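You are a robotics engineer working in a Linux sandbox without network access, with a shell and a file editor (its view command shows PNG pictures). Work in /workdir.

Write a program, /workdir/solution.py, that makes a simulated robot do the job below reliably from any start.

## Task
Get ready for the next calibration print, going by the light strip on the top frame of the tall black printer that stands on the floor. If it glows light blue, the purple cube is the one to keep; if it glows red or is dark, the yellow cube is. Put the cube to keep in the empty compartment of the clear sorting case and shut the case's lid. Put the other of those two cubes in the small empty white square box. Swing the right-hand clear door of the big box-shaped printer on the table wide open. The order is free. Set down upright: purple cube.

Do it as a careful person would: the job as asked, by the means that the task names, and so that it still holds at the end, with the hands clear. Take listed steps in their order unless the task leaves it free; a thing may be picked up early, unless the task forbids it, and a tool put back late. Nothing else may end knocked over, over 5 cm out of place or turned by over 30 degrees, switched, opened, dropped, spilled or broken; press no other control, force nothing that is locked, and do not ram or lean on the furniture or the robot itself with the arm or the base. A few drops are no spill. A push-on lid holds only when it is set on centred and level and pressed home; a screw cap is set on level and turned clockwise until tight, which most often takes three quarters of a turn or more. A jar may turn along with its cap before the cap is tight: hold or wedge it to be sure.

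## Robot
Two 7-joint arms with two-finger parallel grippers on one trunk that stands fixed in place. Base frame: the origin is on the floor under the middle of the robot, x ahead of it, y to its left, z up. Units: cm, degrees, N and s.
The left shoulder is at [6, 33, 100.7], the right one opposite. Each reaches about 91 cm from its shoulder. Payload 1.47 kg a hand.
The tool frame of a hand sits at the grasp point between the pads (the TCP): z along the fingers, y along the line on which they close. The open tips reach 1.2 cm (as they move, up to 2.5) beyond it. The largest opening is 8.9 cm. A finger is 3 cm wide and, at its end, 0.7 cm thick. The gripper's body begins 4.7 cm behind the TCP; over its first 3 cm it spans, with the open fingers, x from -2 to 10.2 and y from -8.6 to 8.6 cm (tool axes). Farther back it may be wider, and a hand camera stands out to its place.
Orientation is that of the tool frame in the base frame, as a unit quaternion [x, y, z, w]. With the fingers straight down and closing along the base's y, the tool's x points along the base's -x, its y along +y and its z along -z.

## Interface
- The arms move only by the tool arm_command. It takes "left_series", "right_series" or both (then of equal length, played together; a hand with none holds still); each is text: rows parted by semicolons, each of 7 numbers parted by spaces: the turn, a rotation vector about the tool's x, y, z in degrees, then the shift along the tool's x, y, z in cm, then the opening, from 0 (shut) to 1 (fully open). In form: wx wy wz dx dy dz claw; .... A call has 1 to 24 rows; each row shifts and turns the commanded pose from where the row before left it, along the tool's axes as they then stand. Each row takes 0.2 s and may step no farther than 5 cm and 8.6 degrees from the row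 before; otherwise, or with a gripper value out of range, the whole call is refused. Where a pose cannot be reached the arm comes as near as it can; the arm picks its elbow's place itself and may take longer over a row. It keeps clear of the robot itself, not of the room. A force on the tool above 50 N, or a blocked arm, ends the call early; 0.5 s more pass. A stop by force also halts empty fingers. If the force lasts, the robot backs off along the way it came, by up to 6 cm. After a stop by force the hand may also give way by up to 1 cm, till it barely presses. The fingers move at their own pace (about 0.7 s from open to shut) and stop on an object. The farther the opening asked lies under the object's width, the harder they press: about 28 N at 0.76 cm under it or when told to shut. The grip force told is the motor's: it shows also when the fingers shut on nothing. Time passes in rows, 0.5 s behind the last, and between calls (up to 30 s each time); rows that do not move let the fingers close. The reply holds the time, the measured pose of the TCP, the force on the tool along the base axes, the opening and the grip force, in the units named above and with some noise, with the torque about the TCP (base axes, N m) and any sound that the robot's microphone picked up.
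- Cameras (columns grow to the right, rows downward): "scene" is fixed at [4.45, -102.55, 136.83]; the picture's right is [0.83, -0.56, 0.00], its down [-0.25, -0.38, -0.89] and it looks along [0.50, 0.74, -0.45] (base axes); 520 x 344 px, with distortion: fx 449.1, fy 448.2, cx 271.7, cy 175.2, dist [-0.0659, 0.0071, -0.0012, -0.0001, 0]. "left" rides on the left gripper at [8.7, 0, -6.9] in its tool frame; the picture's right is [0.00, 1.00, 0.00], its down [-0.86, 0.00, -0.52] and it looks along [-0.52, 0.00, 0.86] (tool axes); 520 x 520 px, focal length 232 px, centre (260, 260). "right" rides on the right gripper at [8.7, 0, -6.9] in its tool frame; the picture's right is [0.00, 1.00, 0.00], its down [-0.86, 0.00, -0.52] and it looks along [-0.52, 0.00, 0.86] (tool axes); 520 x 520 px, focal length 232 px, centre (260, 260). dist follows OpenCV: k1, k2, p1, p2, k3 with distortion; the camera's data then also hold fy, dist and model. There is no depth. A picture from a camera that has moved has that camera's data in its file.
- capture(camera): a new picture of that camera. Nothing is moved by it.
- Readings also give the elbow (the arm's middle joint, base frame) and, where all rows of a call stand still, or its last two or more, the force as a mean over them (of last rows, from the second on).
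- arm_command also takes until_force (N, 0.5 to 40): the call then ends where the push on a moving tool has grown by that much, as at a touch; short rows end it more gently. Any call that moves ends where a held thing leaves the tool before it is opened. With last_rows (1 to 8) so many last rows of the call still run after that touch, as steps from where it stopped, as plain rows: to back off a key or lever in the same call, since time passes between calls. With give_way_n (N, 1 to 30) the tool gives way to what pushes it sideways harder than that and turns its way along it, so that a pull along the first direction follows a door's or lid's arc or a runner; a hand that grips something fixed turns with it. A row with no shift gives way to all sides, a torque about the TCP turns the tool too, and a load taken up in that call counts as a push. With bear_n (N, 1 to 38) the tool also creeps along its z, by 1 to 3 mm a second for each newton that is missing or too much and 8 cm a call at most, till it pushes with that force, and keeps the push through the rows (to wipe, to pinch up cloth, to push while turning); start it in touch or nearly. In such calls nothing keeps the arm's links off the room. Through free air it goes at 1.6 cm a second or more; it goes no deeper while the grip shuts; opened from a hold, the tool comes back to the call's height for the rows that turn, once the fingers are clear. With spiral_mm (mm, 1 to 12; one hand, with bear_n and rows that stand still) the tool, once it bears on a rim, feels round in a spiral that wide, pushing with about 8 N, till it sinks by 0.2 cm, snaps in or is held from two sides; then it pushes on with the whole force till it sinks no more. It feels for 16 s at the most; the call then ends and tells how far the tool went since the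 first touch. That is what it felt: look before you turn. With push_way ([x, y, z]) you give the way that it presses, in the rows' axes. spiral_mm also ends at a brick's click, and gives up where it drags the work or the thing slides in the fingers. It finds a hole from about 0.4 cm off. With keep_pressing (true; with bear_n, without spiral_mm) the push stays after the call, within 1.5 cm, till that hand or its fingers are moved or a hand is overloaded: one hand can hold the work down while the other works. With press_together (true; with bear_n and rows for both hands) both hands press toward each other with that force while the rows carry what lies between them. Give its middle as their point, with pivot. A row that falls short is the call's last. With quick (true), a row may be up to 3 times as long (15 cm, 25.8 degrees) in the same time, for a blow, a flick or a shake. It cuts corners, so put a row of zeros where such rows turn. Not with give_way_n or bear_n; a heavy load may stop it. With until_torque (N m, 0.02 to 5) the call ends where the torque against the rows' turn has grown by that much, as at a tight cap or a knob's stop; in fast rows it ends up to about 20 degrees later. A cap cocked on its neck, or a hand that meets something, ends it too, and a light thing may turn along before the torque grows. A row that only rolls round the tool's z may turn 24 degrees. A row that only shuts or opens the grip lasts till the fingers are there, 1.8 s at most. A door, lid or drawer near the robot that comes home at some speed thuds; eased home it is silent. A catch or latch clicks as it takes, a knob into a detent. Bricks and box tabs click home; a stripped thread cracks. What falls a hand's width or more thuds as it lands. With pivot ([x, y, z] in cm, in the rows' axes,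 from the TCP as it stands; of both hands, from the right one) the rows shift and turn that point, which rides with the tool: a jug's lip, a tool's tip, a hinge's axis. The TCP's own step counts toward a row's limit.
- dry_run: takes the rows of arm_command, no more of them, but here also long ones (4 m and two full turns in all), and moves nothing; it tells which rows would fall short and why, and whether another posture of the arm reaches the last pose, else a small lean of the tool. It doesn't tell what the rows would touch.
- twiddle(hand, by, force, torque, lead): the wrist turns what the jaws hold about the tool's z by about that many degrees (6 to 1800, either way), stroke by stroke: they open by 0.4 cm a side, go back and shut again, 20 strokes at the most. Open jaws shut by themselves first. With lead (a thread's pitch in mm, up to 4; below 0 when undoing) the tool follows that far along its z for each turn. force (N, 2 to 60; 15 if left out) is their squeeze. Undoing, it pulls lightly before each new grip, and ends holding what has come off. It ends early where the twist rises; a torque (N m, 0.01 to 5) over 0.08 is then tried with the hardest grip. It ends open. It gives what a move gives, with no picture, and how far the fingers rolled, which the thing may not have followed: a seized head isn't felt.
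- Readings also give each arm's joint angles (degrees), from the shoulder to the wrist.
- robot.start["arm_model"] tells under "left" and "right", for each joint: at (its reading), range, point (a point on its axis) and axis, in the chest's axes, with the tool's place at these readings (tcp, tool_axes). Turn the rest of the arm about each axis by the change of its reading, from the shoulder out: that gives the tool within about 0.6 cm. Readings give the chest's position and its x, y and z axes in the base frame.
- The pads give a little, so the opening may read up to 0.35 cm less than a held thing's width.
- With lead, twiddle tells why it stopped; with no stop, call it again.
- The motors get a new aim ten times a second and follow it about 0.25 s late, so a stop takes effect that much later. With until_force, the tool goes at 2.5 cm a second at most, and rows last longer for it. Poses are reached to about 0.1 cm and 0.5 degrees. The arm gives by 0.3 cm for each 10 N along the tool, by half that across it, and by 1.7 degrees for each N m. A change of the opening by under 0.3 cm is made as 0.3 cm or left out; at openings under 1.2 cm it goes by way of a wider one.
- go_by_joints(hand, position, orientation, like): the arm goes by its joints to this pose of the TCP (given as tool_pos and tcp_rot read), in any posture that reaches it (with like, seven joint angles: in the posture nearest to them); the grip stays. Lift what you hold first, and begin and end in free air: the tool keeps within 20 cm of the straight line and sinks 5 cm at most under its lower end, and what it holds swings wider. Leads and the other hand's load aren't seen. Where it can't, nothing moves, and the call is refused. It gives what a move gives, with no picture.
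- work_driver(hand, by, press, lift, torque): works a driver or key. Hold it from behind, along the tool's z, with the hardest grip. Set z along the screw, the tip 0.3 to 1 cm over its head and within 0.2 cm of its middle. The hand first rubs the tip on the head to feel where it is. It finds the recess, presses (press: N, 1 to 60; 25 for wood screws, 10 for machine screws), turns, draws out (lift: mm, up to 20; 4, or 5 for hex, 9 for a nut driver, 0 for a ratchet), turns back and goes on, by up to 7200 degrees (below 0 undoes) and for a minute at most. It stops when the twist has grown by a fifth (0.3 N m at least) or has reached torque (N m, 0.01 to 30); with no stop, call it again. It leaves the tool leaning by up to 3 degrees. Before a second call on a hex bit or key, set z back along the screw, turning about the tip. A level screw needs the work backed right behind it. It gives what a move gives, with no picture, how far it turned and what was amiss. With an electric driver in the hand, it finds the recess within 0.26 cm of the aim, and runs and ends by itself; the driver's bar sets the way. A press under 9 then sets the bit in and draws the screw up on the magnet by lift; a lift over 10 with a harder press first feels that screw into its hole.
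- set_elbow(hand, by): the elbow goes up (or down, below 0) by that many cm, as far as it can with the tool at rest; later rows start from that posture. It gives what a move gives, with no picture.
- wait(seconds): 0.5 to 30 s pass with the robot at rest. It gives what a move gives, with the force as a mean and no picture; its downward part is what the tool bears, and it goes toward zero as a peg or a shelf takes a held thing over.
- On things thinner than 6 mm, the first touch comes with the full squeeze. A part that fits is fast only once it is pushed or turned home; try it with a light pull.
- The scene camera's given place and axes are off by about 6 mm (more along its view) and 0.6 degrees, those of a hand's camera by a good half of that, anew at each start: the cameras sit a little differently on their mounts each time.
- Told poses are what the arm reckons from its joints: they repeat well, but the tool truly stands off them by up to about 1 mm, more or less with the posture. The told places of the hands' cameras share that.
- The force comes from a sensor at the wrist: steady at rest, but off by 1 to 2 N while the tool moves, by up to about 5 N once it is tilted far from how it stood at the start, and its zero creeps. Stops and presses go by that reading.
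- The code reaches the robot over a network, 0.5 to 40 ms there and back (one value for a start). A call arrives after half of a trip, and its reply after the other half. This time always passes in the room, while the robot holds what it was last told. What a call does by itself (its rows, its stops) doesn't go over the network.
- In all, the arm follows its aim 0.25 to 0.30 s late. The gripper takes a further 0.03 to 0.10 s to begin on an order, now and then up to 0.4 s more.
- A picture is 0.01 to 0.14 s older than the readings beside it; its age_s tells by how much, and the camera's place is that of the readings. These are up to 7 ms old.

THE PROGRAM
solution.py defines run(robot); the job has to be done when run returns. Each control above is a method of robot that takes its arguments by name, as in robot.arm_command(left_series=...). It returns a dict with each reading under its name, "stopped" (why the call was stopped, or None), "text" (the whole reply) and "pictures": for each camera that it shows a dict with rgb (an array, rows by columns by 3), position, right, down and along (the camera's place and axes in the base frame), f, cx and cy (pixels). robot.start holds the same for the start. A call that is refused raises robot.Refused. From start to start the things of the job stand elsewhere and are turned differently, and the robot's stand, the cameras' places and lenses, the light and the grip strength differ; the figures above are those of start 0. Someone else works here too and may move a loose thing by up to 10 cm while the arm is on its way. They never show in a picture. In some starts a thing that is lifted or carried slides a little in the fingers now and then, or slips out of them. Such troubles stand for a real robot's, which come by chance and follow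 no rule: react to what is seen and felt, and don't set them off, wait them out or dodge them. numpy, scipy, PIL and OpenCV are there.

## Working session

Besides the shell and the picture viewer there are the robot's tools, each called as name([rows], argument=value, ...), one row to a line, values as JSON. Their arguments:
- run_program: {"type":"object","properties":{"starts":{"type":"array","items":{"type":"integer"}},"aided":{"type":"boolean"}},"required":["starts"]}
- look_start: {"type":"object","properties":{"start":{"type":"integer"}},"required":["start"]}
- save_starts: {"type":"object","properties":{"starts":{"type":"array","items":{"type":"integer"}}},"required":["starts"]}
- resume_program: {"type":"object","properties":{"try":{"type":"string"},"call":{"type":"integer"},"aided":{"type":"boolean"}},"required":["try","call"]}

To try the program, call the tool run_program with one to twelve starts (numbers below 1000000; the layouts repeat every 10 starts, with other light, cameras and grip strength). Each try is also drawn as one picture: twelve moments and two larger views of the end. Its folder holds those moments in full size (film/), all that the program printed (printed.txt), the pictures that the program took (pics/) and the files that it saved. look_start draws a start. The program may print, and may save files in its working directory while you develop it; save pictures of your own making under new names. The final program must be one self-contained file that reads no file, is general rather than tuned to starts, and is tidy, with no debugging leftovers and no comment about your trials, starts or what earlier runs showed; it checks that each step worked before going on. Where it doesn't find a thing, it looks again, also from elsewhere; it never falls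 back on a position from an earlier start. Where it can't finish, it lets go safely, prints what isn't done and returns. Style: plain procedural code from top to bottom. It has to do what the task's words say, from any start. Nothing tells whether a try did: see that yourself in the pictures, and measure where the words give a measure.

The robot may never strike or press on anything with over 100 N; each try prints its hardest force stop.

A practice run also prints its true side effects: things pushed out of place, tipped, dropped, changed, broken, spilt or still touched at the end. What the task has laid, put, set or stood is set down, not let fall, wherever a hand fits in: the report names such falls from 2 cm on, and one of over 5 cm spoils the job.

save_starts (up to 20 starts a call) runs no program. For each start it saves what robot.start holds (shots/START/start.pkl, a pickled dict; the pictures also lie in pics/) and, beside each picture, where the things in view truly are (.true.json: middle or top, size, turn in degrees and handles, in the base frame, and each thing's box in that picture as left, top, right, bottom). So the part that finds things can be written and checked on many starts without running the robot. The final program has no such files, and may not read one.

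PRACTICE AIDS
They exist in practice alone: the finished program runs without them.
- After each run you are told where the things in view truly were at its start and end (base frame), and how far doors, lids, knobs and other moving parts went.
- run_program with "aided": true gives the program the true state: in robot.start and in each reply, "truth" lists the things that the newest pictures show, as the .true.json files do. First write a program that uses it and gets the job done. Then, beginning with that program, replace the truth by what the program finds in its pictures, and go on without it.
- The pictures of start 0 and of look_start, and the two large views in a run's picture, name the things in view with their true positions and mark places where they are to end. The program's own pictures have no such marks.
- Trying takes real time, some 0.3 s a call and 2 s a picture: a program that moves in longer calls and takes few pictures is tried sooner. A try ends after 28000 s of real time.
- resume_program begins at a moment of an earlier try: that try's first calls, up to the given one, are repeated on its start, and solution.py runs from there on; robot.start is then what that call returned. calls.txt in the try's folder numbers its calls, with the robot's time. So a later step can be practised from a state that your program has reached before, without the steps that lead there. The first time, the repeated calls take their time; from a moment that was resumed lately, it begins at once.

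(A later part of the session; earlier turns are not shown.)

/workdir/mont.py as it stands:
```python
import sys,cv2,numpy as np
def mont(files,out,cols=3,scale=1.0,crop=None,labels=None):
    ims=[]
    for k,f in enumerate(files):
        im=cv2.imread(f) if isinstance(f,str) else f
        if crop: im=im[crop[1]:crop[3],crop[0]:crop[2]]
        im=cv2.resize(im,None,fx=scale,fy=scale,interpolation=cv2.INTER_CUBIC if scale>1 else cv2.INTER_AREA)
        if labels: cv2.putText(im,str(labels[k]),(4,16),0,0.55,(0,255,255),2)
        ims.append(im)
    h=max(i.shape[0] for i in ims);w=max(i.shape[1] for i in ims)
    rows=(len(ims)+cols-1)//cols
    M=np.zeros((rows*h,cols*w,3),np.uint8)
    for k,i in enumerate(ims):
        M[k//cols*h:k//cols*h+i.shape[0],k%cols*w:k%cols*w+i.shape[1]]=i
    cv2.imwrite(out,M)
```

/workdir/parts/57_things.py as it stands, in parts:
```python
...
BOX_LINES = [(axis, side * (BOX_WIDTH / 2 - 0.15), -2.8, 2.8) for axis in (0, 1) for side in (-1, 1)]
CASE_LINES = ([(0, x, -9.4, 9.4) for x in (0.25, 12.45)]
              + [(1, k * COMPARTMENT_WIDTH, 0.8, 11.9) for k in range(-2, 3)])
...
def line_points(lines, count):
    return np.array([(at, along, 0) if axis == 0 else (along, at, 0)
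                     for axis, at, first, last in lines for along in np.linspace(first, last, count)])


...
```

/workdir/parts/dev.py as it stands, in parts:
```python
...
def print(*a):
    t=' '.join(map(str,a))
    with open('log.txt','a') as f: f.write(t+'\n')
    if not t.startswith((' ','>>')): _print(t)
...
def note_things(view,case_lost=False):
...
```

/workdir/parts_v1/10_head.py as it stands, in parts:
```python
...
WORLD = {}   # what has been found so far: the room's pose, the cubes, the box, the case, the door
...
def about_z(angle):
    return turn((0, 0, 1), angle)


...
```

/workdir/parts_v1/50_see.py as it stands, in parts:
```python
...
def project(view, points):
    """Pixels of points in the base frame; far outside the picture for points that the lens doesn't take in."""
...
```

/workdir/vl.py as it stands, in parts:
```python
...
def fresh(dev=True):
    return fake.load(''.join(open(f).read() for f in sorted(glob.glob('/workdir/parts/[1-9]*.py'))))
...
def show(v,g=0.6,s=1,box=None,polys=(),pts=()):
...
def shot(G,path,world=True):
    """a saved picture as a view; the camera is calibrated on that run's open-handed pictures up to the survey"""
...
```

run_program(starts=[100,101,103,105], aided=true)

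```text
start 100: the program ran to its end; ended at 1332 s after 851 calls; force stops 0; side effects: test cube tipped; picture: runs/021_start100/film.png
truly, at the start (base frame, cm): test cube middle [63.4, -29.2, 73.1], turned -94.0 degrees; sorting case compartment top [67.5, -50.8, 72.3], turned -114.0 degrees; sorting case lid middle [75.4, -51.6, 81.0], turned to 100.0 degrees (shut 0.0, open 170.0); test cube middle [67.0, -32.4, 73.0], turned -3.0 degrees; mould box middle [86.3, -32.1, 73.8], turned -116.0 degrees; cube printer right door middle [54.1, -1.0, 103.7], turned to 0.0 degrees (shut 0.0, open 120.0); cube printer left door middle [54.1, 27.7, 103.7], turned to 0.0 degrees (shut 0.0, open 120.0); delta printer plug middle [49.0, -66.6, 115.9], turned -150.0 degrees
truly, at the end (base frame, cm): test cube middle [61.0, -51.2, 73.3], turned -23.0 degrees; sorting case compartment top [62.8, -51.8, 72.3], turned -113.0 degrees; sorting case lid middle [70.7, -52.5, 81.0], turned to 99.8 degrees (shut 0.0, open 170.0); test cube middle [86.4, -32.2, 73.4], turned 0.0 degrees; mould box middle [86.3, -32.1, 73.8], turned -116.0 degrees; cube printer right door middle [38.8, -23.1, 103.7], turned to 115.0 degrees (shut 0.0, open 120.0); cube printer left door middle [54.1, 27.7, 103.7], turned to 0.0 degrees (shut 0.0, open 120.0); delta printer plug middle [49.0, -66.6, 115.9], turned -150.0 degrees; hanging socket bar middle [50.5, -69.0, 124.5], turned -150.0 degrees
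truly, parts that move: sorting case lid turns from 0 (shut) to 170 (open) degrees: 100 at the start, 99.6 to 100.2 on the way, 99.8 at the end; cube printer right door turns from 0 (shut) to 120 (open) degrees: 0 at the start, 0 to 115.1 on the way, 115 at the end; cube printer left door turns from 0 (shut) to 120 (open) degrees: 0 at the start, 0 to 0 on the way, 0 at the end; cube printer bed slides from -40 (shut) to 340 (open) mm: 0.1 at the start, 0.1 to 0.1 on the way, 0.1 at the end
753 case 0.9
ERROR t=762 box 0.8
ERROR t=762 case 0.9
ERROR t=765 box 0.9
ERROR t=765 case 0.9
ERROR t=774 box 0.8
ERROR t=774 case 0.9
ERROR t=777 box 0.9
ERROR t=777 case 0.9
ERROR t=786 box 1.0
ERROR t=786 case 0.9
ERROR t=798 box 1.1
ERROR t=798 case 1.2
ERROR t=806 box 1.0
ERROR t=806 case 1.2
ERROR t=817 box 1.1
ERROR t=817 case 1.1
ERROR t=826 box 1.1
ERROR t=826 case 1.0
ERROR t=837 box 0.8
ERROR t=837 case 0.9
ERROR t=846 box 0.8
ERROR t=846 case 0.8
ERROR t=858 box 1.0
ERROR t=858 case 0.9
ERROR t=868 box 0.7
ERROR t=868 case 0.8
ERROR t=879 box 1.0
ERROR t=879 case 1.0
ERROR t=888 box 1.1
ERROR t=888 case 1.0
ERROR t=899 box 1.0
ERROR t=899 case 1.0
ERROR t=908 box 0.9
ERROR t=908 case 1.1
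ERROR t=920 box 1.2
ERROR t=920 case 1.3
ERROR t=928 box 1.1
ERROR t=928 case 1.2
ERROR t=932 box 1.0
ERROR t=932 case 1.1
ERROR t=941 box 1.1
ERROR t=941 case 1.0
ERROR t=952 box 0.8
ERROR t=952 case 0.9
ERROR t=961 box 1.0
ERROR t=961 case 0.9
ERROR t=972 box 1.0
ERROR t=972 case 1.0
ERROR t=981 box 1.1
ERROR t=981 case 1.0
ERROR t=993 box 1.0
ERROR t=993 case 0.9
ERROR t=1002 box 0.8
ERROR t=1002 case 0.9
TROUBLE t=1002 the purple cube would not go in the case
SEARCH t=1006 ['purple']
ERROR t=1034 box 1.2
ERROR t=1043 box 1.0
ERROR t=1054 box 1.0
ERROR t=1054 case 0.9
ERROR t=1063 box 0.9
ERROR t=1063 case 1.0
ERROR t=1071 box 1.0
ERROR t=1071 case 1.1
ERROR t=1080 box 1.0
ERROR t=1080 case 1.0
ERROR t=1090 box 0.8
ERROR t=1090 case 0.8
ERROR t=1099 box 0.7
ERROR t=1099 case 0.8
ERROR t=1109 box 0.9
ERROR t=1109 case 1.0
ERROR t=1118 box 0.9
ERROR t=1118 case 1.0
ERROR t=1128 box 1.2
ERROR t=1128 case 1.0
ERROR t=1137 box 1.1
ERROR t=1137 case 1.2
ERROR t=1149 box 0.9
ERROR t=1149 case 1.0
ERROR t=1158 box 1.0
ERROR t=1158 case 0.9
ERROR t=1162 box 1.1
ERROR t=1162 case 1.0
ERROR t=1171 box 1.2
ERROR t=1171 case 1.0
ERROR t=1175 box 1.0
ERROR t=1175 case 1.0
ERROR t=1184 box 1.1
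ERROR t=1184 case 1.1
ERROR t=1188 box 1.1
ERROR t=1188 case 1.1
ERROR t=1197 box 1.2
ERROR t=1197 case 1.2
ERROR t=1202 box 1.1
ERROR t=1202 case 1.2
ERROR t=1210 box 1.1
ERROR t=1210 case 1.1
ERROR t=1215 box 0.9
ERROR t=1215 case 1.0
ERROR t=1224 box 1.0
ERROR t=1224 case 1.0
ERROR t=1234 box 1.2
ERROR t=1234 case 1.0
ERROR t=1243 box 1.2
ERROR t=1254 case 0.8
ERROR t=1263 case 0.8
TROUBLE t=1263 the purple cube would not go in the case
Not done: putting the purple cube away: the purple cube would not go in the case
Not done: shutting the lid: the cube to keep is not in the case

start 101: the program ran to its end; ended at 300 s after 165 calls; force stops 0; side effects: none; picture: runs/021_start101/film.png
truly, at the start (base frame, cm): test cube middle [76.2, -31.6, 73.1], turned -34.0 degrees; sorting case compartment top [72.5, -50.8, 72.3], turned -114.0 degrees; sorting case lid middle [80.4, -51.6, 81.0], turned to 100.0 degrees (shut 0.0, open 170.0); test cube middle [67.7, -25.4, 73.0], turned 6.0 degrees; mould box middle [87.8, -25.6, 73.8], turned 157.0 degrees; cube printer right door middle [59.1, -1.0, 103.7], turned to 0.0 degrees (shut 0.0, open 120.0); cube printer left door middle [59.1, 27.7, 103.7], turned to 0.0 degrees (shut 0.0, open 120.0)
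truly, at the end (base frame, cm): test cube middle [69.4, -49.6, 73.3], turned -114.0 degrees; sorting case compartment top [72.4, -50.8, 72.3], turned -114.0 degrees; sorting case lid middle [73.2, -48.4, 74.5], turned to 0.9 degrees (shut 0.0, open 170.0); test cube middle [87.6, -25.7, 73.4], turned -60.0 degrees; mould box middle [87.8, -25.6, 73.8], turned 157.0 degrees; cube printer right door middle [43.8, -23.2, 103.7], turned to 115.5 degrees (shut 0.0, open 120.0); cube printer left door middle [59.1, 27.7, 103.7], turned to 0.0 degrees (shut 0.0, open 120.0); delta printer plug middle [54.0, -66.6, 115.9], turned -150.0 degrees; hanging socket bar middle [55.5, -69.0, 124.5], turned -150.0 degrees
truly, parts that move: sorting case lid turns from 0 (shut) to 170 (open) degrees: 100 at the start, 0.7 to 100 on the way, 0.9 at the end; cube printer right door turns from 0 (shut) to 120 (open) degrees: 0 at the start, 0 to 115.5 on the way, 115.5 at the end; cube printer left door turns from 0 (shut) to 120 (open) degrees: 0 at the start, 0 to 0 on the way, 0 at the end; cube printer bed slides from -40 (shut) to 340 (open) mm: 0.1 at the start, 0.1 to 0.1 on the way, 0.1 at the end
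The light strip is light blue, so the purple cube is the one to keep.
TIP 1 of 2 (60.6, -32.8, -90.0, 73.0, 90)
TIP 2 of 2 (60.9, -32.9, -90.0, 73.1, 0)
The job is done.

start 103: the program ran to its end; ended at 1046 s after 617 calls; force stops 0; side effects: none; picture: runs/021_start103/film.png
truly, at the start (base frame, cm): test cube middle [68.0, -37.9, 73.1], turned 52.0 degrees; sorting case compartment top [57.5, -55.8, 72.3], turned -114.0 degrees; sorting case lid middle [65.4, -56.6, 81.0], turned to 100.0 degrees (shut 0.0, open 170.0); test cube middle [68.9, -31.7, 73.0], turned -29.0 degrees; mould box middle [77.2, -37.2, 73.8], turned 20.0 degrees; cube printer right door middle [44.1, -5.9, 103.7], turned to 0.0 degrees (shut 0.0, open 120.0); delta printer plug middle [39.0, -71.6, 115.9], turned -150.0 degrees; hanging socket bar middle [40.5, -74.0, 124.5], turned -150.0 degrees; cube printer left door middle [44.1, 22.7, 103.7], turned to 0.0 degrees (shut 0.0, open 120.0)
truly, at the end (base frame, cm): test cube middle [54.1, -54.5, 73.3], turned -30.0 degrees; sorting case compartment top [57.5, -55.8, 72.3], turned -113.0 degrees; sorting case lid middle [58.3, -53.4, 74.5], turned to 0.8 degrees (shut 0.0, open 170.0); test cube middle [77.2, -37.3, 73.4], turned -15.0 degrees; mould box middle [77.2, -37.2, 73.8], turned 20.0 degrees; cube printer right door middle [28.8, -28.2, 103.7], turned to 115.5 degrees (shut 0.0, open 120.0); cube printer left door middle [44.1, 22.7, 103.7], turned to 0.0 degrees (shut 0.0, open 120.0); delta printer plug middle [39.0, -71.6, 115.9], turned -150.0 degrees; hanging socket bar middle [40.5, -74.0, 124.5], turned -150.0 degrees
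truly, parts that move: sorting case lid turns from 0 (shut) to 170 (open) degrees: 100 at the start, 0.5 to 100.2 on the way, 0.8 at the end; cube printer right door turns from 0 (shut) to 120 (open) degrees: 0 at the start, 0 to 115.5 on the way, 115.5 at the end; cube printer left door turns from 0 (shut) to 120 (open) degrees: 0 at the start, 0 to 0 on the way, 0 at the end; cube printer print head slides from 0 (shut) to 360 (open) mm: -0 at the start, -0 to -0 on the way, -0 at the end; cube printer bed slides from -40 (shut) to 340 (open) mm: 0.1 at the start, 0.1 to 0.1 on the way, 0.1 at the end
The light strip is light blue, so the purple cube is the one to keep.
TIP 1 of 1 (45.6, -38.0, 180.0, 73.0, 90)
ERROR t=207 case 0.8
ERROR t=216 case 0.9
ERROR t=252 case 0.8
ERROR t=261 case 0.9
ERROR t=300 case 0.8
ERROR t=309 case 0.9
ERROR t=317 case 0.9
ERROR t=350 box 0.7
ERROR t=350 case 0.9
ERROR t=359 case 0.9
ERROR t=367 case 0.9
ERROR t=399 case 0.8
ERROR t=409 case 0.9
ERROR t=417 box 0.8
ERROR t=437 box 1.0
ERROR t=531 case 0.9
ERROR t=540 case 1.0
ERROR t=581 case 1.0
ERROR t=590 case 1.0
ERROR t=642 case 0.9
ERROR t=651 case 1.0
ERROR t=695 case 0.9
ERROR t=704 case 1.0
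ERROR t=745 box 22.0
MOVED t=745 box [ 76.64 -37.39  20.  ] [ 59.05 -49.63  65.  ]
ERROR t=910 box 22.8
TROUBLE t=910 the purple cube would not go in the case
SEARCH t=914 ['purple']
MOVED t=915 box [ 58.27 -49.96  68.  ] [ 76.77 -37.62  19.  ]
The job is done.

start 105: the program ran to its end; ended at 2974 s after 1926 calls; force stops 0; side effects: test cube tipped; picture: runs/021_start105/film.png
truly, at the start (base frame, cm): test cube middle [79.2, -22.2, 73.1], turned -26.0 degrees; sorting case compartment top [72.5, -50.8, 72.3], turned -114.0 degrees; sorting case lid middle [80.4, -51.6, 81.0], turned to 100.0 degrees (shut 0.0, open 170.0); test cube middle [84.6, -23.8, 73.0], turned 124.0 degrees; mould box middle [91.9, -34.5, 73.8], turned -98.0 degrees; cube printer right door middle [59.1, -1.0, 103.7], turned to 0.0 degrees (shut 0.0, open 120.0); delta printer plug middle [54.0, -66.6, 115.9], turned -150.0 degrees; hanging socket bar middle [55.5, -69.0, 124.5], turned -150.0 degrees; cube printer left door middle [59.1, 27.7, 103.7], turned to 0.0 degrees (shut 0.0, open 120.0)
truly, at the end (base frame, cm): test cube middle [69.5, -49.3, 73.4], turned 66.0 degrees; sorting case compartment top [72.3, -50.6, 72.3], turned -115.0 degrees; sorting case lid middle [80.3, -51.5, 80.9], turned to 100.6 degrees (shut 0.0, open 170.0); test cube middle [91.7, -34.6, 73.4], turned 75.0 degrees; mould box middle [91.9, -34.5, 73.8], turned -98.0 degrees; cube printer right door middle [43.9, -23.3, 103.7], turned to 115.7 degrees (shut 0.0, open 120.0); cube printer left door middle [59.1, 27.7, 103.7], turned to 0.0 degrees (shut 0.0, open 120.0); delta printer plug middle [54.0, -66.6, 115.9], turned -150.0 degrees; hanging socket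 bar middle [55.5, -69.0, 124.5], turned -150.0 degrees
truly, parts that move: sorting case lid turns from 0 (shut) to 170 (open) degrees: 100 at the start, 100 to 100.6 on the way, 100.6 at the end; cube printer right door turns from 0 (shut) to 120 (open) degrees: 0 at the start, 0 to 115.7 on the way, 115.7 at the end; cube printer left door turns from 0 (shut) to 120 (open) degrees: 0 at the start, 0 to 0 on the way, 0 at the end; delta printer left carriage slides from -110 (shut) to 320 (open) mm: -0 at the start, -0 to -0 on the way, -0 at the end; cube printer bed slides from -40 (shut) to 340 (open) mm: 0.1 at the start, 0.1 to 0.1 on the way, 0.1 at the end
The light strip is light blue, so the purple cube is the one to keep.
STOP t=106 stopped in row 6 (right hand): the held thing left the tool; the commanded pose is now the measured one
TIP 1 of 1 None
ERROR t=166 case 1.1
ERROR t=505 case 0.9
ERROR t=539 case 0.7
ERROR t=548 case 0.7
ERROR t=650 case 0.8
ERROR t=660 case 0.8
TROUBLE t=820 the purple cube would not go in the case
SEARCH t=824 ['purple']
ERROR t=975 case 0.9
ERROR t=984 case 0.8
ERROR t=1087 case 0.7
ERROR t=1123 case 0.7
ERROR t=1132 case 0.7
ERROR t=1170 case 0.7
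ERROR t=1179 case 0.8
ERROR t=1221 case 0.7
ERROR t=1230 case 0.8
ERROR t=1277 case 0.7
ERROR t=1318 case 0.7
ERROR t=1328 case 0.7
ERROR t=1335 case 0.7
ERROR t=1361 case 0.7
ERROR t=1370 case 0.7
ERROR t=1416 case 0.7
ERROR t=1426 case 0.7
ERROR t=1512 case 0.7
ERROR t=1521 case 0.7
TROUBLE t=1521 the purple cube would not go in the case
SEARCH t=1521 ['purple']
ERROR t=1641 case 0.7
ERROR t=1679 case 0.7
ERROR t=1689 case 0.8
ERROR t=1732 case 0.7
ERROR t=1740 case 0.7
ERROR t=1748 case 0.7
ERROR t=1782 case 0.7
ERROR t=1822 case 0.7
ERROR t=1863 case 0.7
ERROR t=1872 case 0.7
ERROR t=1910 case 0.8
ERROR t=1919 case 0.8
ERROR t=1964 case 0.7
ERROR t=1974 case 0.7
ERROR t=2015 case 0.7
ERROR t=2024 case 0.8
ERROR t=2029 case 0.8
ERROR t=2063 case 0.8
ERROR t=2072 case 0.9
ERROR t=2105 case 0.8
ERROR t=2150 case 0.7
ERROR t=2160 case 0.7
ERROR t=2190 case 0.7
ERROR t=2199 case 0.7
TROUBLE t=2199 the purple cube would not go in the case
SEARCH t=2199 ['purple']
ERROR t=2257 case 0.7
ERROR t=2266 case 0.7
ERROR t=2305 case 0.7
ERROR t=2314 case 0.8
ERROR t=2365 case 0.8
ERROR t=2452 case 0.8
ERROR t=2462 case 0.8
ERROR t=2528 case 1.1
ERROR t=2534 case 1.1
ERROR t=2547 case 0.9
ERROR t=2557 case 0.9
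ERROR t=2599 case 0.8
ERROR t=2609 case 0.8
ERROR t=2647 case 0.8
ERROR t=2656 case 0.8
ERROR t=2767 case 0.8
ERROR t=2802 case 0.8
ERROR t=2812 case 0.8
ERROR t=2834 box 0.9
ERROR t=2853 case 0.8
ERROR t=2862 case 0.8
ERROR t=2865 case 0.8
ERROR t=2896 case 0.8
ERROR t=2905 case 0.9
TROUBLE t=2905 the purple cube would not go in the case
Not done: putting the purple cube away: the purple cube would not go in the case
Not done: shutting the lid: the cube to keep is not in the case
```

```bash
cd /workdir; for s in 100 105; do echo == $s; grep -v "^  t=" runs/021_start$s/log.txt | grep -v "track_case\|ERROR" | sed -n '14,85p' | sed "s/'score'//;s/'hand': //;s/'target': //;s/'cost.*'spin'/ spin/" | cut -c1-200; done
```

```text
== 100
>> take_cube [] True 0.7s
>> replan_carry ['box'] {: (3.35), 'right', 'box', 'heading': (-1.88), 'tilt': (20.04), 'start': ([ 67.05, -32.39,  76.54]),  spin: (1.88), 'lag': (1.7), 'gap': (2.53)} 0.6s
  picture 4 right ['carry_cube', 'g']
   seen box [ 86.28 -32.08  64.  ] e0.03
   held [-0.23  0.07  2.23] tilt 0
>> carry_cube [] True 1.0s
  picture 5 right ['put_cube', 'put_cube']
   seen box [ 86.24 -32.17  66.  ] e0.10 | yellow [ 86.37 -32.14  89.75] e0.07
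>> attempt ['yellow', 'box'] None 3.6s
>> plan_transfer ['table'] {: (4.33), 'right', 'table', 'start': ([ 63.29, -29.35,  72.  ]), 'heading': (88.61), 'tilt': (40.0), 'end tilt': (-20.0), 'flipped': (1.0), 'back': (0.0),  spin: (1.19), 'l
>> plan_transfer ['table'] {: (3.58), 'right', 'table', 'start': ([ 63.3 , -28.95,  72.  ]), 'heading': (268.61), 'tilt': (0.0), 'end tilt': (-60.0), 'flipped': (1.0), 'back': (0.4),  spin: (-88.81), 
  picture 6 right ['take_cube', 'g']
   seen green [ 71.95 -27.85  -0.05] e0.15 | purple [ 63.37 -29.11  86.15] e0.10
>> take_cube [] True 0.7s
>> replan_carry ['table'] {: (4.93), 'right', 'table', 'heading': (86.44), 'tilt': (40.12), 'start': ([ 63.35, -29.05,  76.47]),  spin: (3.37), 'lag': (1.7), 'gap': (5.26)} 0.5s
>> carry_cube [] True 0.5s
  picture 7 right ['put_cube', 'attempt']
   seen green [ 71.89 -27.86  -0.36] e0.18 | purple [ 59.07 -37.74  10.77] e0.16
TIP 1 of 2 (59.1, -37.9, -80.0, 73.1, 0)
>> plan_transfer ['table'] {: (4.61), 'right', 'table', 'start': ([ 59.14, -38.14,  72.  ]), 'heading': (100.77), 'tilt': (20.0), 'end tilt': (-40.0), 'flipped': (1.0), 'back': (0.4),  spin: (79.04), 
>> plan_transfer ['table'] {: (5.05), 'right', 'table', 'start': ([ 59.07, -37.74,  72.  ]), 'heading': (280.77), 'tilt': (5.0), 'end tilt': (-55.0), 'flipped': (0.0), 'back': (0.0),  spin: (-10.96), 
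  picture 8 right ['take_cube', 'g']
   seen green [ 71.92 -27.84  88.75] e0.18 | purple [ 59.07 -37.79  10.42] e0.12
>> take_cube [] True 0.6s
>> replan_carry ['table'] {: (4.95), 'right', 'table', 'heading': (-259.28), 'tilt': (20.05), 'start': ([ 59.24, -38.21,  76.47]),  spin: (79.09), 'lag': (1.0), 'gap': (3.8)} 0.5s
>> carry_cube [] True 0.6s
  picture 9 right ['put_cube', 'attempt']
   seen green [ 71.92 -27.84  88.75] e0.18 | purple [ 56.01 -33.15   0.13] e0.20
TIP 2 of 2 (56.2, -33.1, 180.0, 73.0, 90)
>> plan_transfer ['case'] {: (3.49), 'right', 'case', 'start': ([ 56.01, -33.15,  72.  ]), 'heading': (270.13), 'tilt': (0.0), 'end tilt': (0.0), 'flipped': (1.0), 'back': (0.0),  spin: (-23.82), 'lag
  picture 10 right ['take_cube', 'g']
   seen green [ 71.91 -28.01   0.56] e0.09 | purple [ 56.19 -33.23  89.62] e0.13
>> take_cube [] True 0.7s
>> replan_carry ['case'] {: (3.89), 'right', 'case', 'heading': (-90.32), 'tilt': (-0.24), 'start': ([ 56.31, -33.26,  76.52]),  spin: (-23.37), 'lag': (1.0), 'gap': (3.8)} 0.5s
  picture 11 right ['carry_cube', 'g']
   seen case [ 74.21 -51.08 156.81] e0.09 | green [ 71.91 -28.01   0.56] e0.09
   held [-0.16 -0.01  1.91] tilt 90
>> carry_cube [] True 1.0s
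  picture 12 right ['put_cube', 'put_cube']
   seen case [ 74.11 -51.05 157.31] e0.19 | green [ 71.91 -28.01   0.56] | purple [ 64.53 -49.62 -23.92] e0.14
  picture 13 right ['look', 'side_to_raise']
   seen case [ 74.15 -50.95 156.81] e0.21 | green [ 71.91 -28.01   0.56] | purple [ 64.51 -49.47 -22.24] e0.09
  picture 14 right ['look', 'side_to_raise']
   seen case [ 74.38 -50.94 156.81] e0.18 | purple [ 64.69 -49.49 -23.82] e0.09
  picture 15 right ['look', 'side_to_raise']
   seen case [ 74.25 -50.99 156.31] e0.12 | purple [ 64.56 -49.44 -22.88] e0.07
  picture 16 right ['look', 'side_to_raise']
   seen box [ 85.08 -32.05  64.  ] e1.23 | purple [ 64.37 -49.44  66.78] e0.23
>> side_to_raise [] [-0.91  0.41  0.  ] 3.0s
>> plan_transfer ['table'] {: (4.56), 'right', 'table', 'start': ([ 64.37, -49.44,  72.3 ]), 'heading': (336.78), 'tilt': (35.0), 'end tilt': (-25.0), 'flipped': (1.0), 'back': (0.0),  spin: (23.02), 
  picture 17 right ['take_cube', 'g']
   seen case [ 74.34 -51.03 156.31] e0.08 | purple [ 64.65 -49.53 -23.44] e0.06
>> take_cube [] False 0.6s
  picture 18 right ['put_cube', 'put_cube']
   seen case [ 74.3  -51.12 156.31] e0.02 | purple [ 64.63 -49.61 -23.95] e0.03
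  picture 19 right ['look', 'side_to_raise']
   seen case [ 74.21 -51.08 156.31] e0.10 | purple [ 64.6  -49.6  -22.46] e0.01
  picture 20 right ['look', 'side_to_raise']
   seen case [ 74.34 -51.03 156.31] e0.08 | green [ 71.96 -27.84  -0.4 ] | purple [ 64.67 -49.57 -23.31] e0.08
  picture 21 right ['look', 'side_to_raise']
   seen case [ 74.25 -50.99 156.31] e0.12 | purple [ 64.55 -49.57  69.52] e0.05
  picture 22 right ['look', 'side_to_raise']
   seen case [ 73.25 -50.77 156.31] e1.10 | purple [ 64.5  -49.61 -23.81] e0.10
>> side_to_raise [] [-0.91  0.41  0.  ] 3.2s
>> plan_transfer ['table'] {: (4.65), 'right', 'table', 'start': ([ 64.13, -49.45,  72.3 ]), 'heading': (-23.81), 'tilt': (15.0), 'end tilt': (-45.0), 'flipped': (0.0), 'back': (0.4),  spin: (-66.38),
  picture 23 right ['take_cube', 'g']
   seen box [ 85.52 -32.06  63.  ] e0.78 | case [ 73.16 -50.73 155.81] e1.20 | purple [ 64.48 -49.58 -22.93] e0.12
>> take_cube [] False 0.4s
  picture 24 right ['put_cube', 'put_cube']
   seen box [ 85.43 -32.01  62.  ] e0.87 | case [ 73.07 -50.69 156.81] e1.24 | purple [ 64.42 -49.63 -23.03] e0.10
>> side_to_raise [] [-0.92  0.39  0.  ] 0.0s
>> plan_transfer ['table'] {: (4.65), 'right', 'table', 'start': ([ 64.06, -49.48,  72.3 ]), 'heading': (-23.03), 'tilt': (15.0), 'end tilt': (-45.0), 'flipped': (0.0), 'back': (0.4),  spin: (-67.17),
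== 105
>> take_cube [] True 0.4s
>> replan_carry ['box'] {: (2.31), 'right', 'box', 'heading': (43.26), 'tilt': (45.44), 'start': ([ 84.27, -23.99,  76.51]),  spin: (-58.26), 'lag': (1.7), 'gap': (1.84)} 0.6s
  picture 4 right ['carry_cube', 'g']
   seen box [ 91.93 -34.63  83.  ] e0.14
   held [-0.9  -0.05  2.28] tilt 1
>> carry_cube [] True 0.9s
  picture 5 right ['put_cube', 'put_cube']
   seen box [ 91.95 -34.53  82.  ] e0.06 | yellow [ 91.83 -34.66  75.08] e0.14
>> attempt ['yellow', 'box'] None 2.5s
>> plan_transfer ['table'] None 0.0s
>> plan_transfer ['table'] {: (3.18), 'right', 'table', 'start': ([ 78.88, -22.82,  72.  ]), 'heading': (67.69), 'tilt': (30.0), 'end tilt': (-30.0), 'flipped': (0.0), 'back': (0.8),  spin: (22.71), '
  picture 6 right ['take_cube', 'g']
   seen green [ 76.99 -28.04   0.6 ] e0.04 | purple [ 79.19 -22.23 -26.31] e0.03
>> take_cube [] True 0.9s
>> replan_carry ['table'] {: (4.43), 'right', 'table', 'heading': (63.59), 'tilt': (29.98), 'start': ([ 78.8 , -22.96,  76.51]),  spin: (116.82), 'lag': (1.0), 'gap': (2.75)} 0.4s
>> carry_cube [] True 0.6s
  picture 7 right ['put_cube', 'attempt']
   seen case [ 79.19 -50.93 155.9 ] | green [ 77.02 -28.04  89.65] | purple [ 57.1  -31.29  96.09]
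TIP 1 of 1 None
>> plan_transfer ['case'] {: (3.7), 'right', 'case', 'start': ([ 57.1 , -31.29,  72.  ]), 'heading': (276.09), 'tilt': (0.0), 'end tilt': (0.0), 'flipped': (1.0), 'back': (0.0),  spin: (-30.19), 'lag'
  picture 8 right ['take_cube', 'g']
   seen purple [ 56.94 -31.33   5.75]
>> take_cube [] True 0.6s
>> replan_carry ['case'] {: (3.89), 'right', 'case', 'heading': (-84.57), 'tilt': (-0.15), 'start': ([ 56.99, -31.31,  76.52]),  spin: (-29.53), 'lag': (1.0), 'gap': (3.8)} 0.5s
  picture 9 right ['carry_cube', 'g']
   seen case [ 79.24 -51.06 156.4 ] e0.07
   held [-0.12 -0.    1.83] tilt 179
>> carry_cube [] True 1.1s
  picture 10 right ['put_cube', 'put_cube']
   seen case [ 79.02 -51.07 156.9 ] e0.18 | green [ 77.02 -28.04  89.65] | purple [ 69.46 -49.55  65.85] e0.06
  picture 11 right ['look', 'side_to_raise']
   seen case [ 79.28 -50.97 155.9 ] e0.15 | purple [ 69.67 -49.42 -23.69] e0.19
  picture 12 right ['look', 'side_to_raise']
   seen case [ 79.33 -51.1  155.9 ] e0.13 | purple [ 69.6  -49.53 -23.73] e0.11
  picture 13 right ['look', 'side_to_raise']
   seen case [ 80.25 -51.51 155.9 ] e1.12 | green [ 77.02 -28.04  89.65] | purple [ 69.45 -49.37  65.9 ] e0.14
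  picture 14 right ['look', 'side_to_raise']
   seen case [ 79.33 -51.1  155.9 ] e0.13 | green [ 76.99 -28.1   92.61] | purple [ 69.6  -49.54  66.36] e0.10
>> side_to_raise [] [-0.91  0.41  0.  ] 2.6s
>> plan_transfer ['table'] {: (4.47), 'right', 'table', 'start': ([ 69.6 , -49.54,  72.3 ]), 'heading': (336.36), 'tilt': (25.0), 'end tilt': (-35.0), 'flipped': (1.0), 'back': (0.0),  spin: (24.04), 
  picture 15 right ['take_cube', 'g']
   seen case [ 79.2  -51.15 155.9 ] e0.05 | purple [ 69.55 -49.54  66.06] e0.06
>> take_cube [] False 0.6s
  picture 16 right ['put_cube', 'put_cube']
   seen case [ 79.2  -51.15 155.9 ] e0.12 | purple [ 69.53 -49.53  65.59] e0.14
  picture 17 right ['look', 'side_to_raise']
   seen case [ 79.11 -51.11 155.9 ] e0.02 | purple [ 69.49 -49.53 -24.44] e0.09
  picture 18 right ['look', 'side_to_raise']
   seen case [ 79.15 -51.02 156.4 ] e0.09 | purple [ 69.47 -49.56 -23.97] e0.09
  picture 19 right ['look', 'side_to_raise']
   seen box [ 91.63 -34.7   83.  ] e0.34 | purple [ 69.41 -49.41 -23.84] e0.09
  picture 20 right ['look', 'side_to_raise']
   seen case [ 78.9  -51.34 155.9 ] e0.32 | green [ 76.96 -28.13   4.55] | purple [ 69.44 -49.47  66.48] e0.05
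  picture 21 right ['look', 'side_to_raise']
   seen case [ 79.15 -51.02 155.9 ] e0.09 | purple [ 69.52 -49.42  66.09] e0.14
>> side_to_raise [] [ 0.91 -0.41  0.  ] 3.2s
>> plan_transfer ['table'] {: (3.59), 'right', 'table', 'start': ([ 69.88, -49.58,  72.3 ]), 'heading': (156.09), 'tilt': (5.0), 'end tilt': (-55.0), 'flipped': (1.0), 'back': (0.4),  spin: (24.31), '
  picture 22 right ['take_cube', 'g']
   seen case [ 78.56 -50.86 155.4 ] e0.59 | purple [ 69.43 -49.43 -24.54] e0.08 | yellow [ 91.83 -34.66  75.08] e0.14
>> take_cube [] False 0.8s
  picture 23 right ['put_cube', 'put_cube']
   seen case [ 78.52 -50.95 155.4 ] e0.60 | purple [ 69.39 -49.45  65.5 ] e0.05 | yellow [ 91.83 -34.66  75.08] e0.14
  picture 24 right ['look', 'side_to_raise']
   seen case [ 78.52 -50.95 155.4 ] e0.60 | purple [ 69.41 -49.47  65.83] e0.03
  picture 25 right ['look', 'side_to_raise']
   seen case [ 79.15 -51.01 155.9 ] e0.10 | purple [ 69.49 -49.53  65.  ] e0.09
  picture 26 right ['look', 'side_to_raise']
   seen case [ 78.9  -51.34 155.9 ] e0.31 | green [ 76.83 -28.26   3.64] | purple [ 69.39 -49.55  65.69] e0.05
  picture 27 right ['look', 'side_to_raise']
   seen case [ 79.07 -51.2  155.4 ] e0.10 | purple [ 69.52 -49.54 -23.8 ] e0.13
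>> side_to_raise [] [ 0.91 -0.41  0.  ] 3.3s
>> plan_transfer ['table'] {: (3.66), 'right', 'table', 'start': ([ 69.52, -49.54,  72.3 ]), 'heading': (156.2), 'tilt': (5.0), 'end tilt': (-55.0), 'flipped': (1.0), 'back': (0.0),  spin: (24.21), 'l
```

```bash
cd /workdir; awk '/picture 6 /,/picture 9 /' runs/021_start100/log.txt | grep "t=" | cut -c1-220; grep -n "MOVED\|STOP" runs/021_start100/log.txt | head; grep -B3 "MOVED t=745" runs/021_start103/log.txt | cut -c1-200; grep "seen.*case" runs/021_start100/log.txt | sed 's/.*case \(\[[^]]*\] e[0-9.]*\).*/\1/' | awk 'NR%8==1' | cut -c1-60 | tr '\n' ';'
```

```text
  t=100.2 arm r [ 63.27 -29.83  79.75] -2 37 -8 99 53 62 -129 F [-0.6, 0.1, -0.3] o 3.4 g 0.1 rows 1   
  t=102.6 arm r [ 63.29 -29.74  77.05] -3 40 -8 98 54 60 -131 F [-0.1, 0.3, -0.3] o 3.4 g 0.1 rows 9 {'until_force': 4}  
  t=106.1 arm r [ 63.36 -29.81  75.3 ] -3 43 -7 97 54 60 -132 F [0.0, 0.3, -0.1] o 3.4 g 0.1 rows 15 {'until_force': 2.5}  
  t=107.1 arm r [ 63.35 -29.81  75.3 ] -3 43 -7 97 54 60 -132 F [-0.1, 0.1, -0.2] o 2.01 g 27.7 rows 1   
  t=109.2 arm r [ 63.31 -29.77  79.75] -1 37 -10 98 53 63 -129 F [-0.1, 0.4, -0.4] o 2.01 g 28.1 rows 8   
  t=111.9 arm r [ 60.51 -33.21  79.85] 9 29 -17 108 36 50 -118 F [-0.3, -0.1, -0.3] o 2.01 g 27.2 rows 8   
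  t=113.2 arm r [ 59.1  -34.67  79.62] 16 27 -22 112 25 45 -109 F [0.2, 0.6, 0.1] o 0.0 g 22.7 rows 8  row 4 (right hand): the held thing left the tool; the commanded pose is no 
  t=114.4 arm r [ 59.12 -34.65  79.62] 16 27 -22 112 25 45 -109 F [-0.2, 0.4, 0.0] o 4.39 g 0.0 rows 1   
  t=118.1 arm r [ 59.12 -34.65  79.62] 16 27 -22 112 25 45 -109 F [0.1, 0.2, 0.0] o 3.4 g 0.0 rows 1   
  t=121.1 arm r [ 58.9  -36.9   85.13] 15 21 -24 110 21 52 -108 F [-0.3, 0.1, 0.0] o 3.4 g 0.0 rows 12 {'until_force': 12}  
  t=122.3 go_ r [ 58.93 -36.27  86.31] 2 24 -15 103 27 64 -127 F [0.1, 0.2, -0.2] o 3.4 g 0.1 err 0.6 gap 6.6  
  t=125.6 arm r [ 59.29 -38.57  79.73] 0 31 -13 103 30 58 -132 F [-0.3, 0.0, 0.0] o 3.4 g 0.0 rows 14 {'until_force': 12}  
  t=126.9 arm r [ 59.22 -38.8   79.7 ] -1 31 -13 103 30 58 -132 F [-0.3, 0.1, 0.1] o 3.4 g 0.0 rows 1   
  t=129.2 arm r [ 59.13 -38.7   77.11] -1 34 -12 104 31 54 -134 F [-0.1, 0.1, 0.0] o 3.4 g 0.0 rows 9 {'until_force': 4}  
  t=133.0 arm r [ 59.34 -38.66  75.27] -2 36 -11 103 32 53 -135 F [-0.3, 0.4, -0.2] o 3.4 g 0.0 rows 16 {'until_force': 2.5}  
  t=134.1 arm r [ 59.32 -38.78  75.26] -2 36 -11 103 32 53 -135 F [-0.2, -0.1, 0.1] o 2.01 g 27.9 rows 1   
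  t=136.3 arm r [ 59.35 -38.78  79.73] -1 31 -12 103 29 58 -132 F [-0.1, 0.1, -0.1] o 2.01 g 28.2 rows 8   
  t=138.9 arm r [ 58.35 -36.77  79.58] 8 25 -13 113 12 44 -137 F [-0.2, -0.1, -0.1] o 2.01 g 28.5 rows 8   
  t=141.1 arm r [ 56.99 -34.99  79.57] 19 18 -20 130 -5 20 -139 F [-0.1, 0.2, -0.2] o 2.01 g 27.8 rows 8   
  t=143.2 arm r [ 55.65 -33.56  79.85] 36 19 -40 145 -27 -13 -139 F [0.0, 0.3, 0.1] o 2.01 g 27.9 rows 8   
  t=144.6 arm r [ 55.12 -33.11  79.74] 36 26 -44 149 -29 -35 -145 F [-0.3, 0.1, -0.2] o 2.01 g 27.8 rows 4   
  t=145.7 arm r [ 55.29 -32.95  79.8 ] 37 26 -44 149 -30 -34 -145 F [0.1, 0.3, -0.3] o 2.01 g 27.8 rows 1   
  t=148.3 arm r [ 55.19 -33.03  77.1 ] 35 33 -42 148 -27 -39 -144 F [-0.2, 0.3, 0.1] o 2.01 g 27.8 rows 10 {'until_force': 4}  
  t=152.3 arm r [ 55.17 -33.04  75.33] 34 37 -40 147 -26 -42 -144 F [-0.4, 0.0, 0.4] o 2.01 g 28.2 rows 20 {'until_force': 2.5} row 18 (right hand): the force on the tool changed by as much as was asked 
  t=153.3 arm r [ 55.16 -33.04  75.32] 34 38 -41 147 -25 -43 -144 F [-0.1, 0.0, 0.0] o 2.69 g 0.1 rows 1   
  t=155.4 arm r [ 55.23 -33.03  79.71] 37 27 -45 149 -29 -35 -145 F [-0.4, 0.3, 0.0] o 2.69 g 0.0 rows 8   
  t=156.3 arm r [ 55.24 -33.04  79.72] 37 27 -45 149 -29 -35 -145 F [-0.2, 0.0, -0.2] o 4.39 g 0.0 rows 1   
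  picture 65 right ['look', 'side_to_raise']
>> track_case [] ((63.90046363494761), (-55.99743943519041), (156.25896366422046)) 0.1s
ERROR t=745 box 22.0
MOVED t=745 box [ 76.64 -37.39  20.  ] [ 59.05 -49.63  65.  ]
[ 74.17 -51.18 156.31] e0.15;[ 74.3  -51.12 156.31] e0.02;[ 73.12 -50.82 156.81] e1.14;[ 72.82 -51.02 157.81] e1.18;[ 72.48 -51.32 157.81] e1.09;[ 72.13 -51.4  157.81] e1.12;[ 72.31 -51.47 158.31] e0.85;[ 71.94 -51.32 158.31] e1.13;[ 71.03 -51.17 157.31] e0.94;[ 70.76 -51.26 156.81] e0.99;[ 70.58 -51.18 156.81] e1.20;[ 70.13 -51.21 157.31] e1.04;[ 70.05 -51.4  157.31] e0.90;[ 70.69 -51.67 157.31] e0.13;[ 69.69 -51.47 157.31] e1.00;[ 69.56 -51.52 157.81] e1.01;[ 69.49 -51.71 157.81] e0.99;
```

```bash
cd /workdir; cat > t55.py <<'E'
from vl import *
G=fresh();globals().update({k:G[k] for k in G if not k.startswith('__')})
ims=[]
for f in ['runs/021_start103/shot65.pkl','runs/021_start100/shot22.pkl','runs/021_start100/shot16.pkl']:
    v=shot(G,'/workdir/'+f);old=dict(WORLD)
    seen=note_things(v);print(seen,WORLD['box'],WORLD['case'],old['case'])
    P=[]
    for ax,at,a,b in BOX_LINES:
        P.append(project(v,line_points([(ax,at,a,b)],5)@about_z(WORLD['box'][2]).T+[*WORLD['box'][:2],75.5]))
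    for l in CASE_LINES:
        P.append(project(v,line_points([l],5)@about_z(WORLD['case'][2]).T+[*WORLD['case'][:2],74.1]))
    ims.append(show(v,polys=P))
cv2.imwrite('v/fb.png',np.hstack(ims))
E
python t55.py
```

```text
{'green', 'box', 'purple', 'case'} (np.float64(59.048128671948874), np.float64(-49.632274833228244), np.float64(65.0)) (np.float64(63.90046363494761), np.float64(-55.99743943519041), np.float64(156.25896366422046)) (np.float64(63.90046363494761), np.float64(-55.99743943519041), np.float64(156.25896366422046))
{'purple', 'case'} (np.float64(85.07584170072366), np.float64(-32.05225868226988), np.float64(64.0)) (np.float64(73.2494280714274), np.float64(-50.773334846445906), np.float64(156.30823464728374)) (np.float64(74.24551165831343), np.float64(-50.99200694785863), np.float64(156.30823464728374))
{'box', 'purple'} (np.float64(85.07584170072366), np.float64(-32.05225868226988), np.float64(64.0)) (np.float64(74.24551165831343), np.float64(-50.99200694785862), np.float64(156.30823464728374)) (np.float64(74.24551165831343), np.float64(-50.99200694785862), np.float64(156.30823464728374))
```

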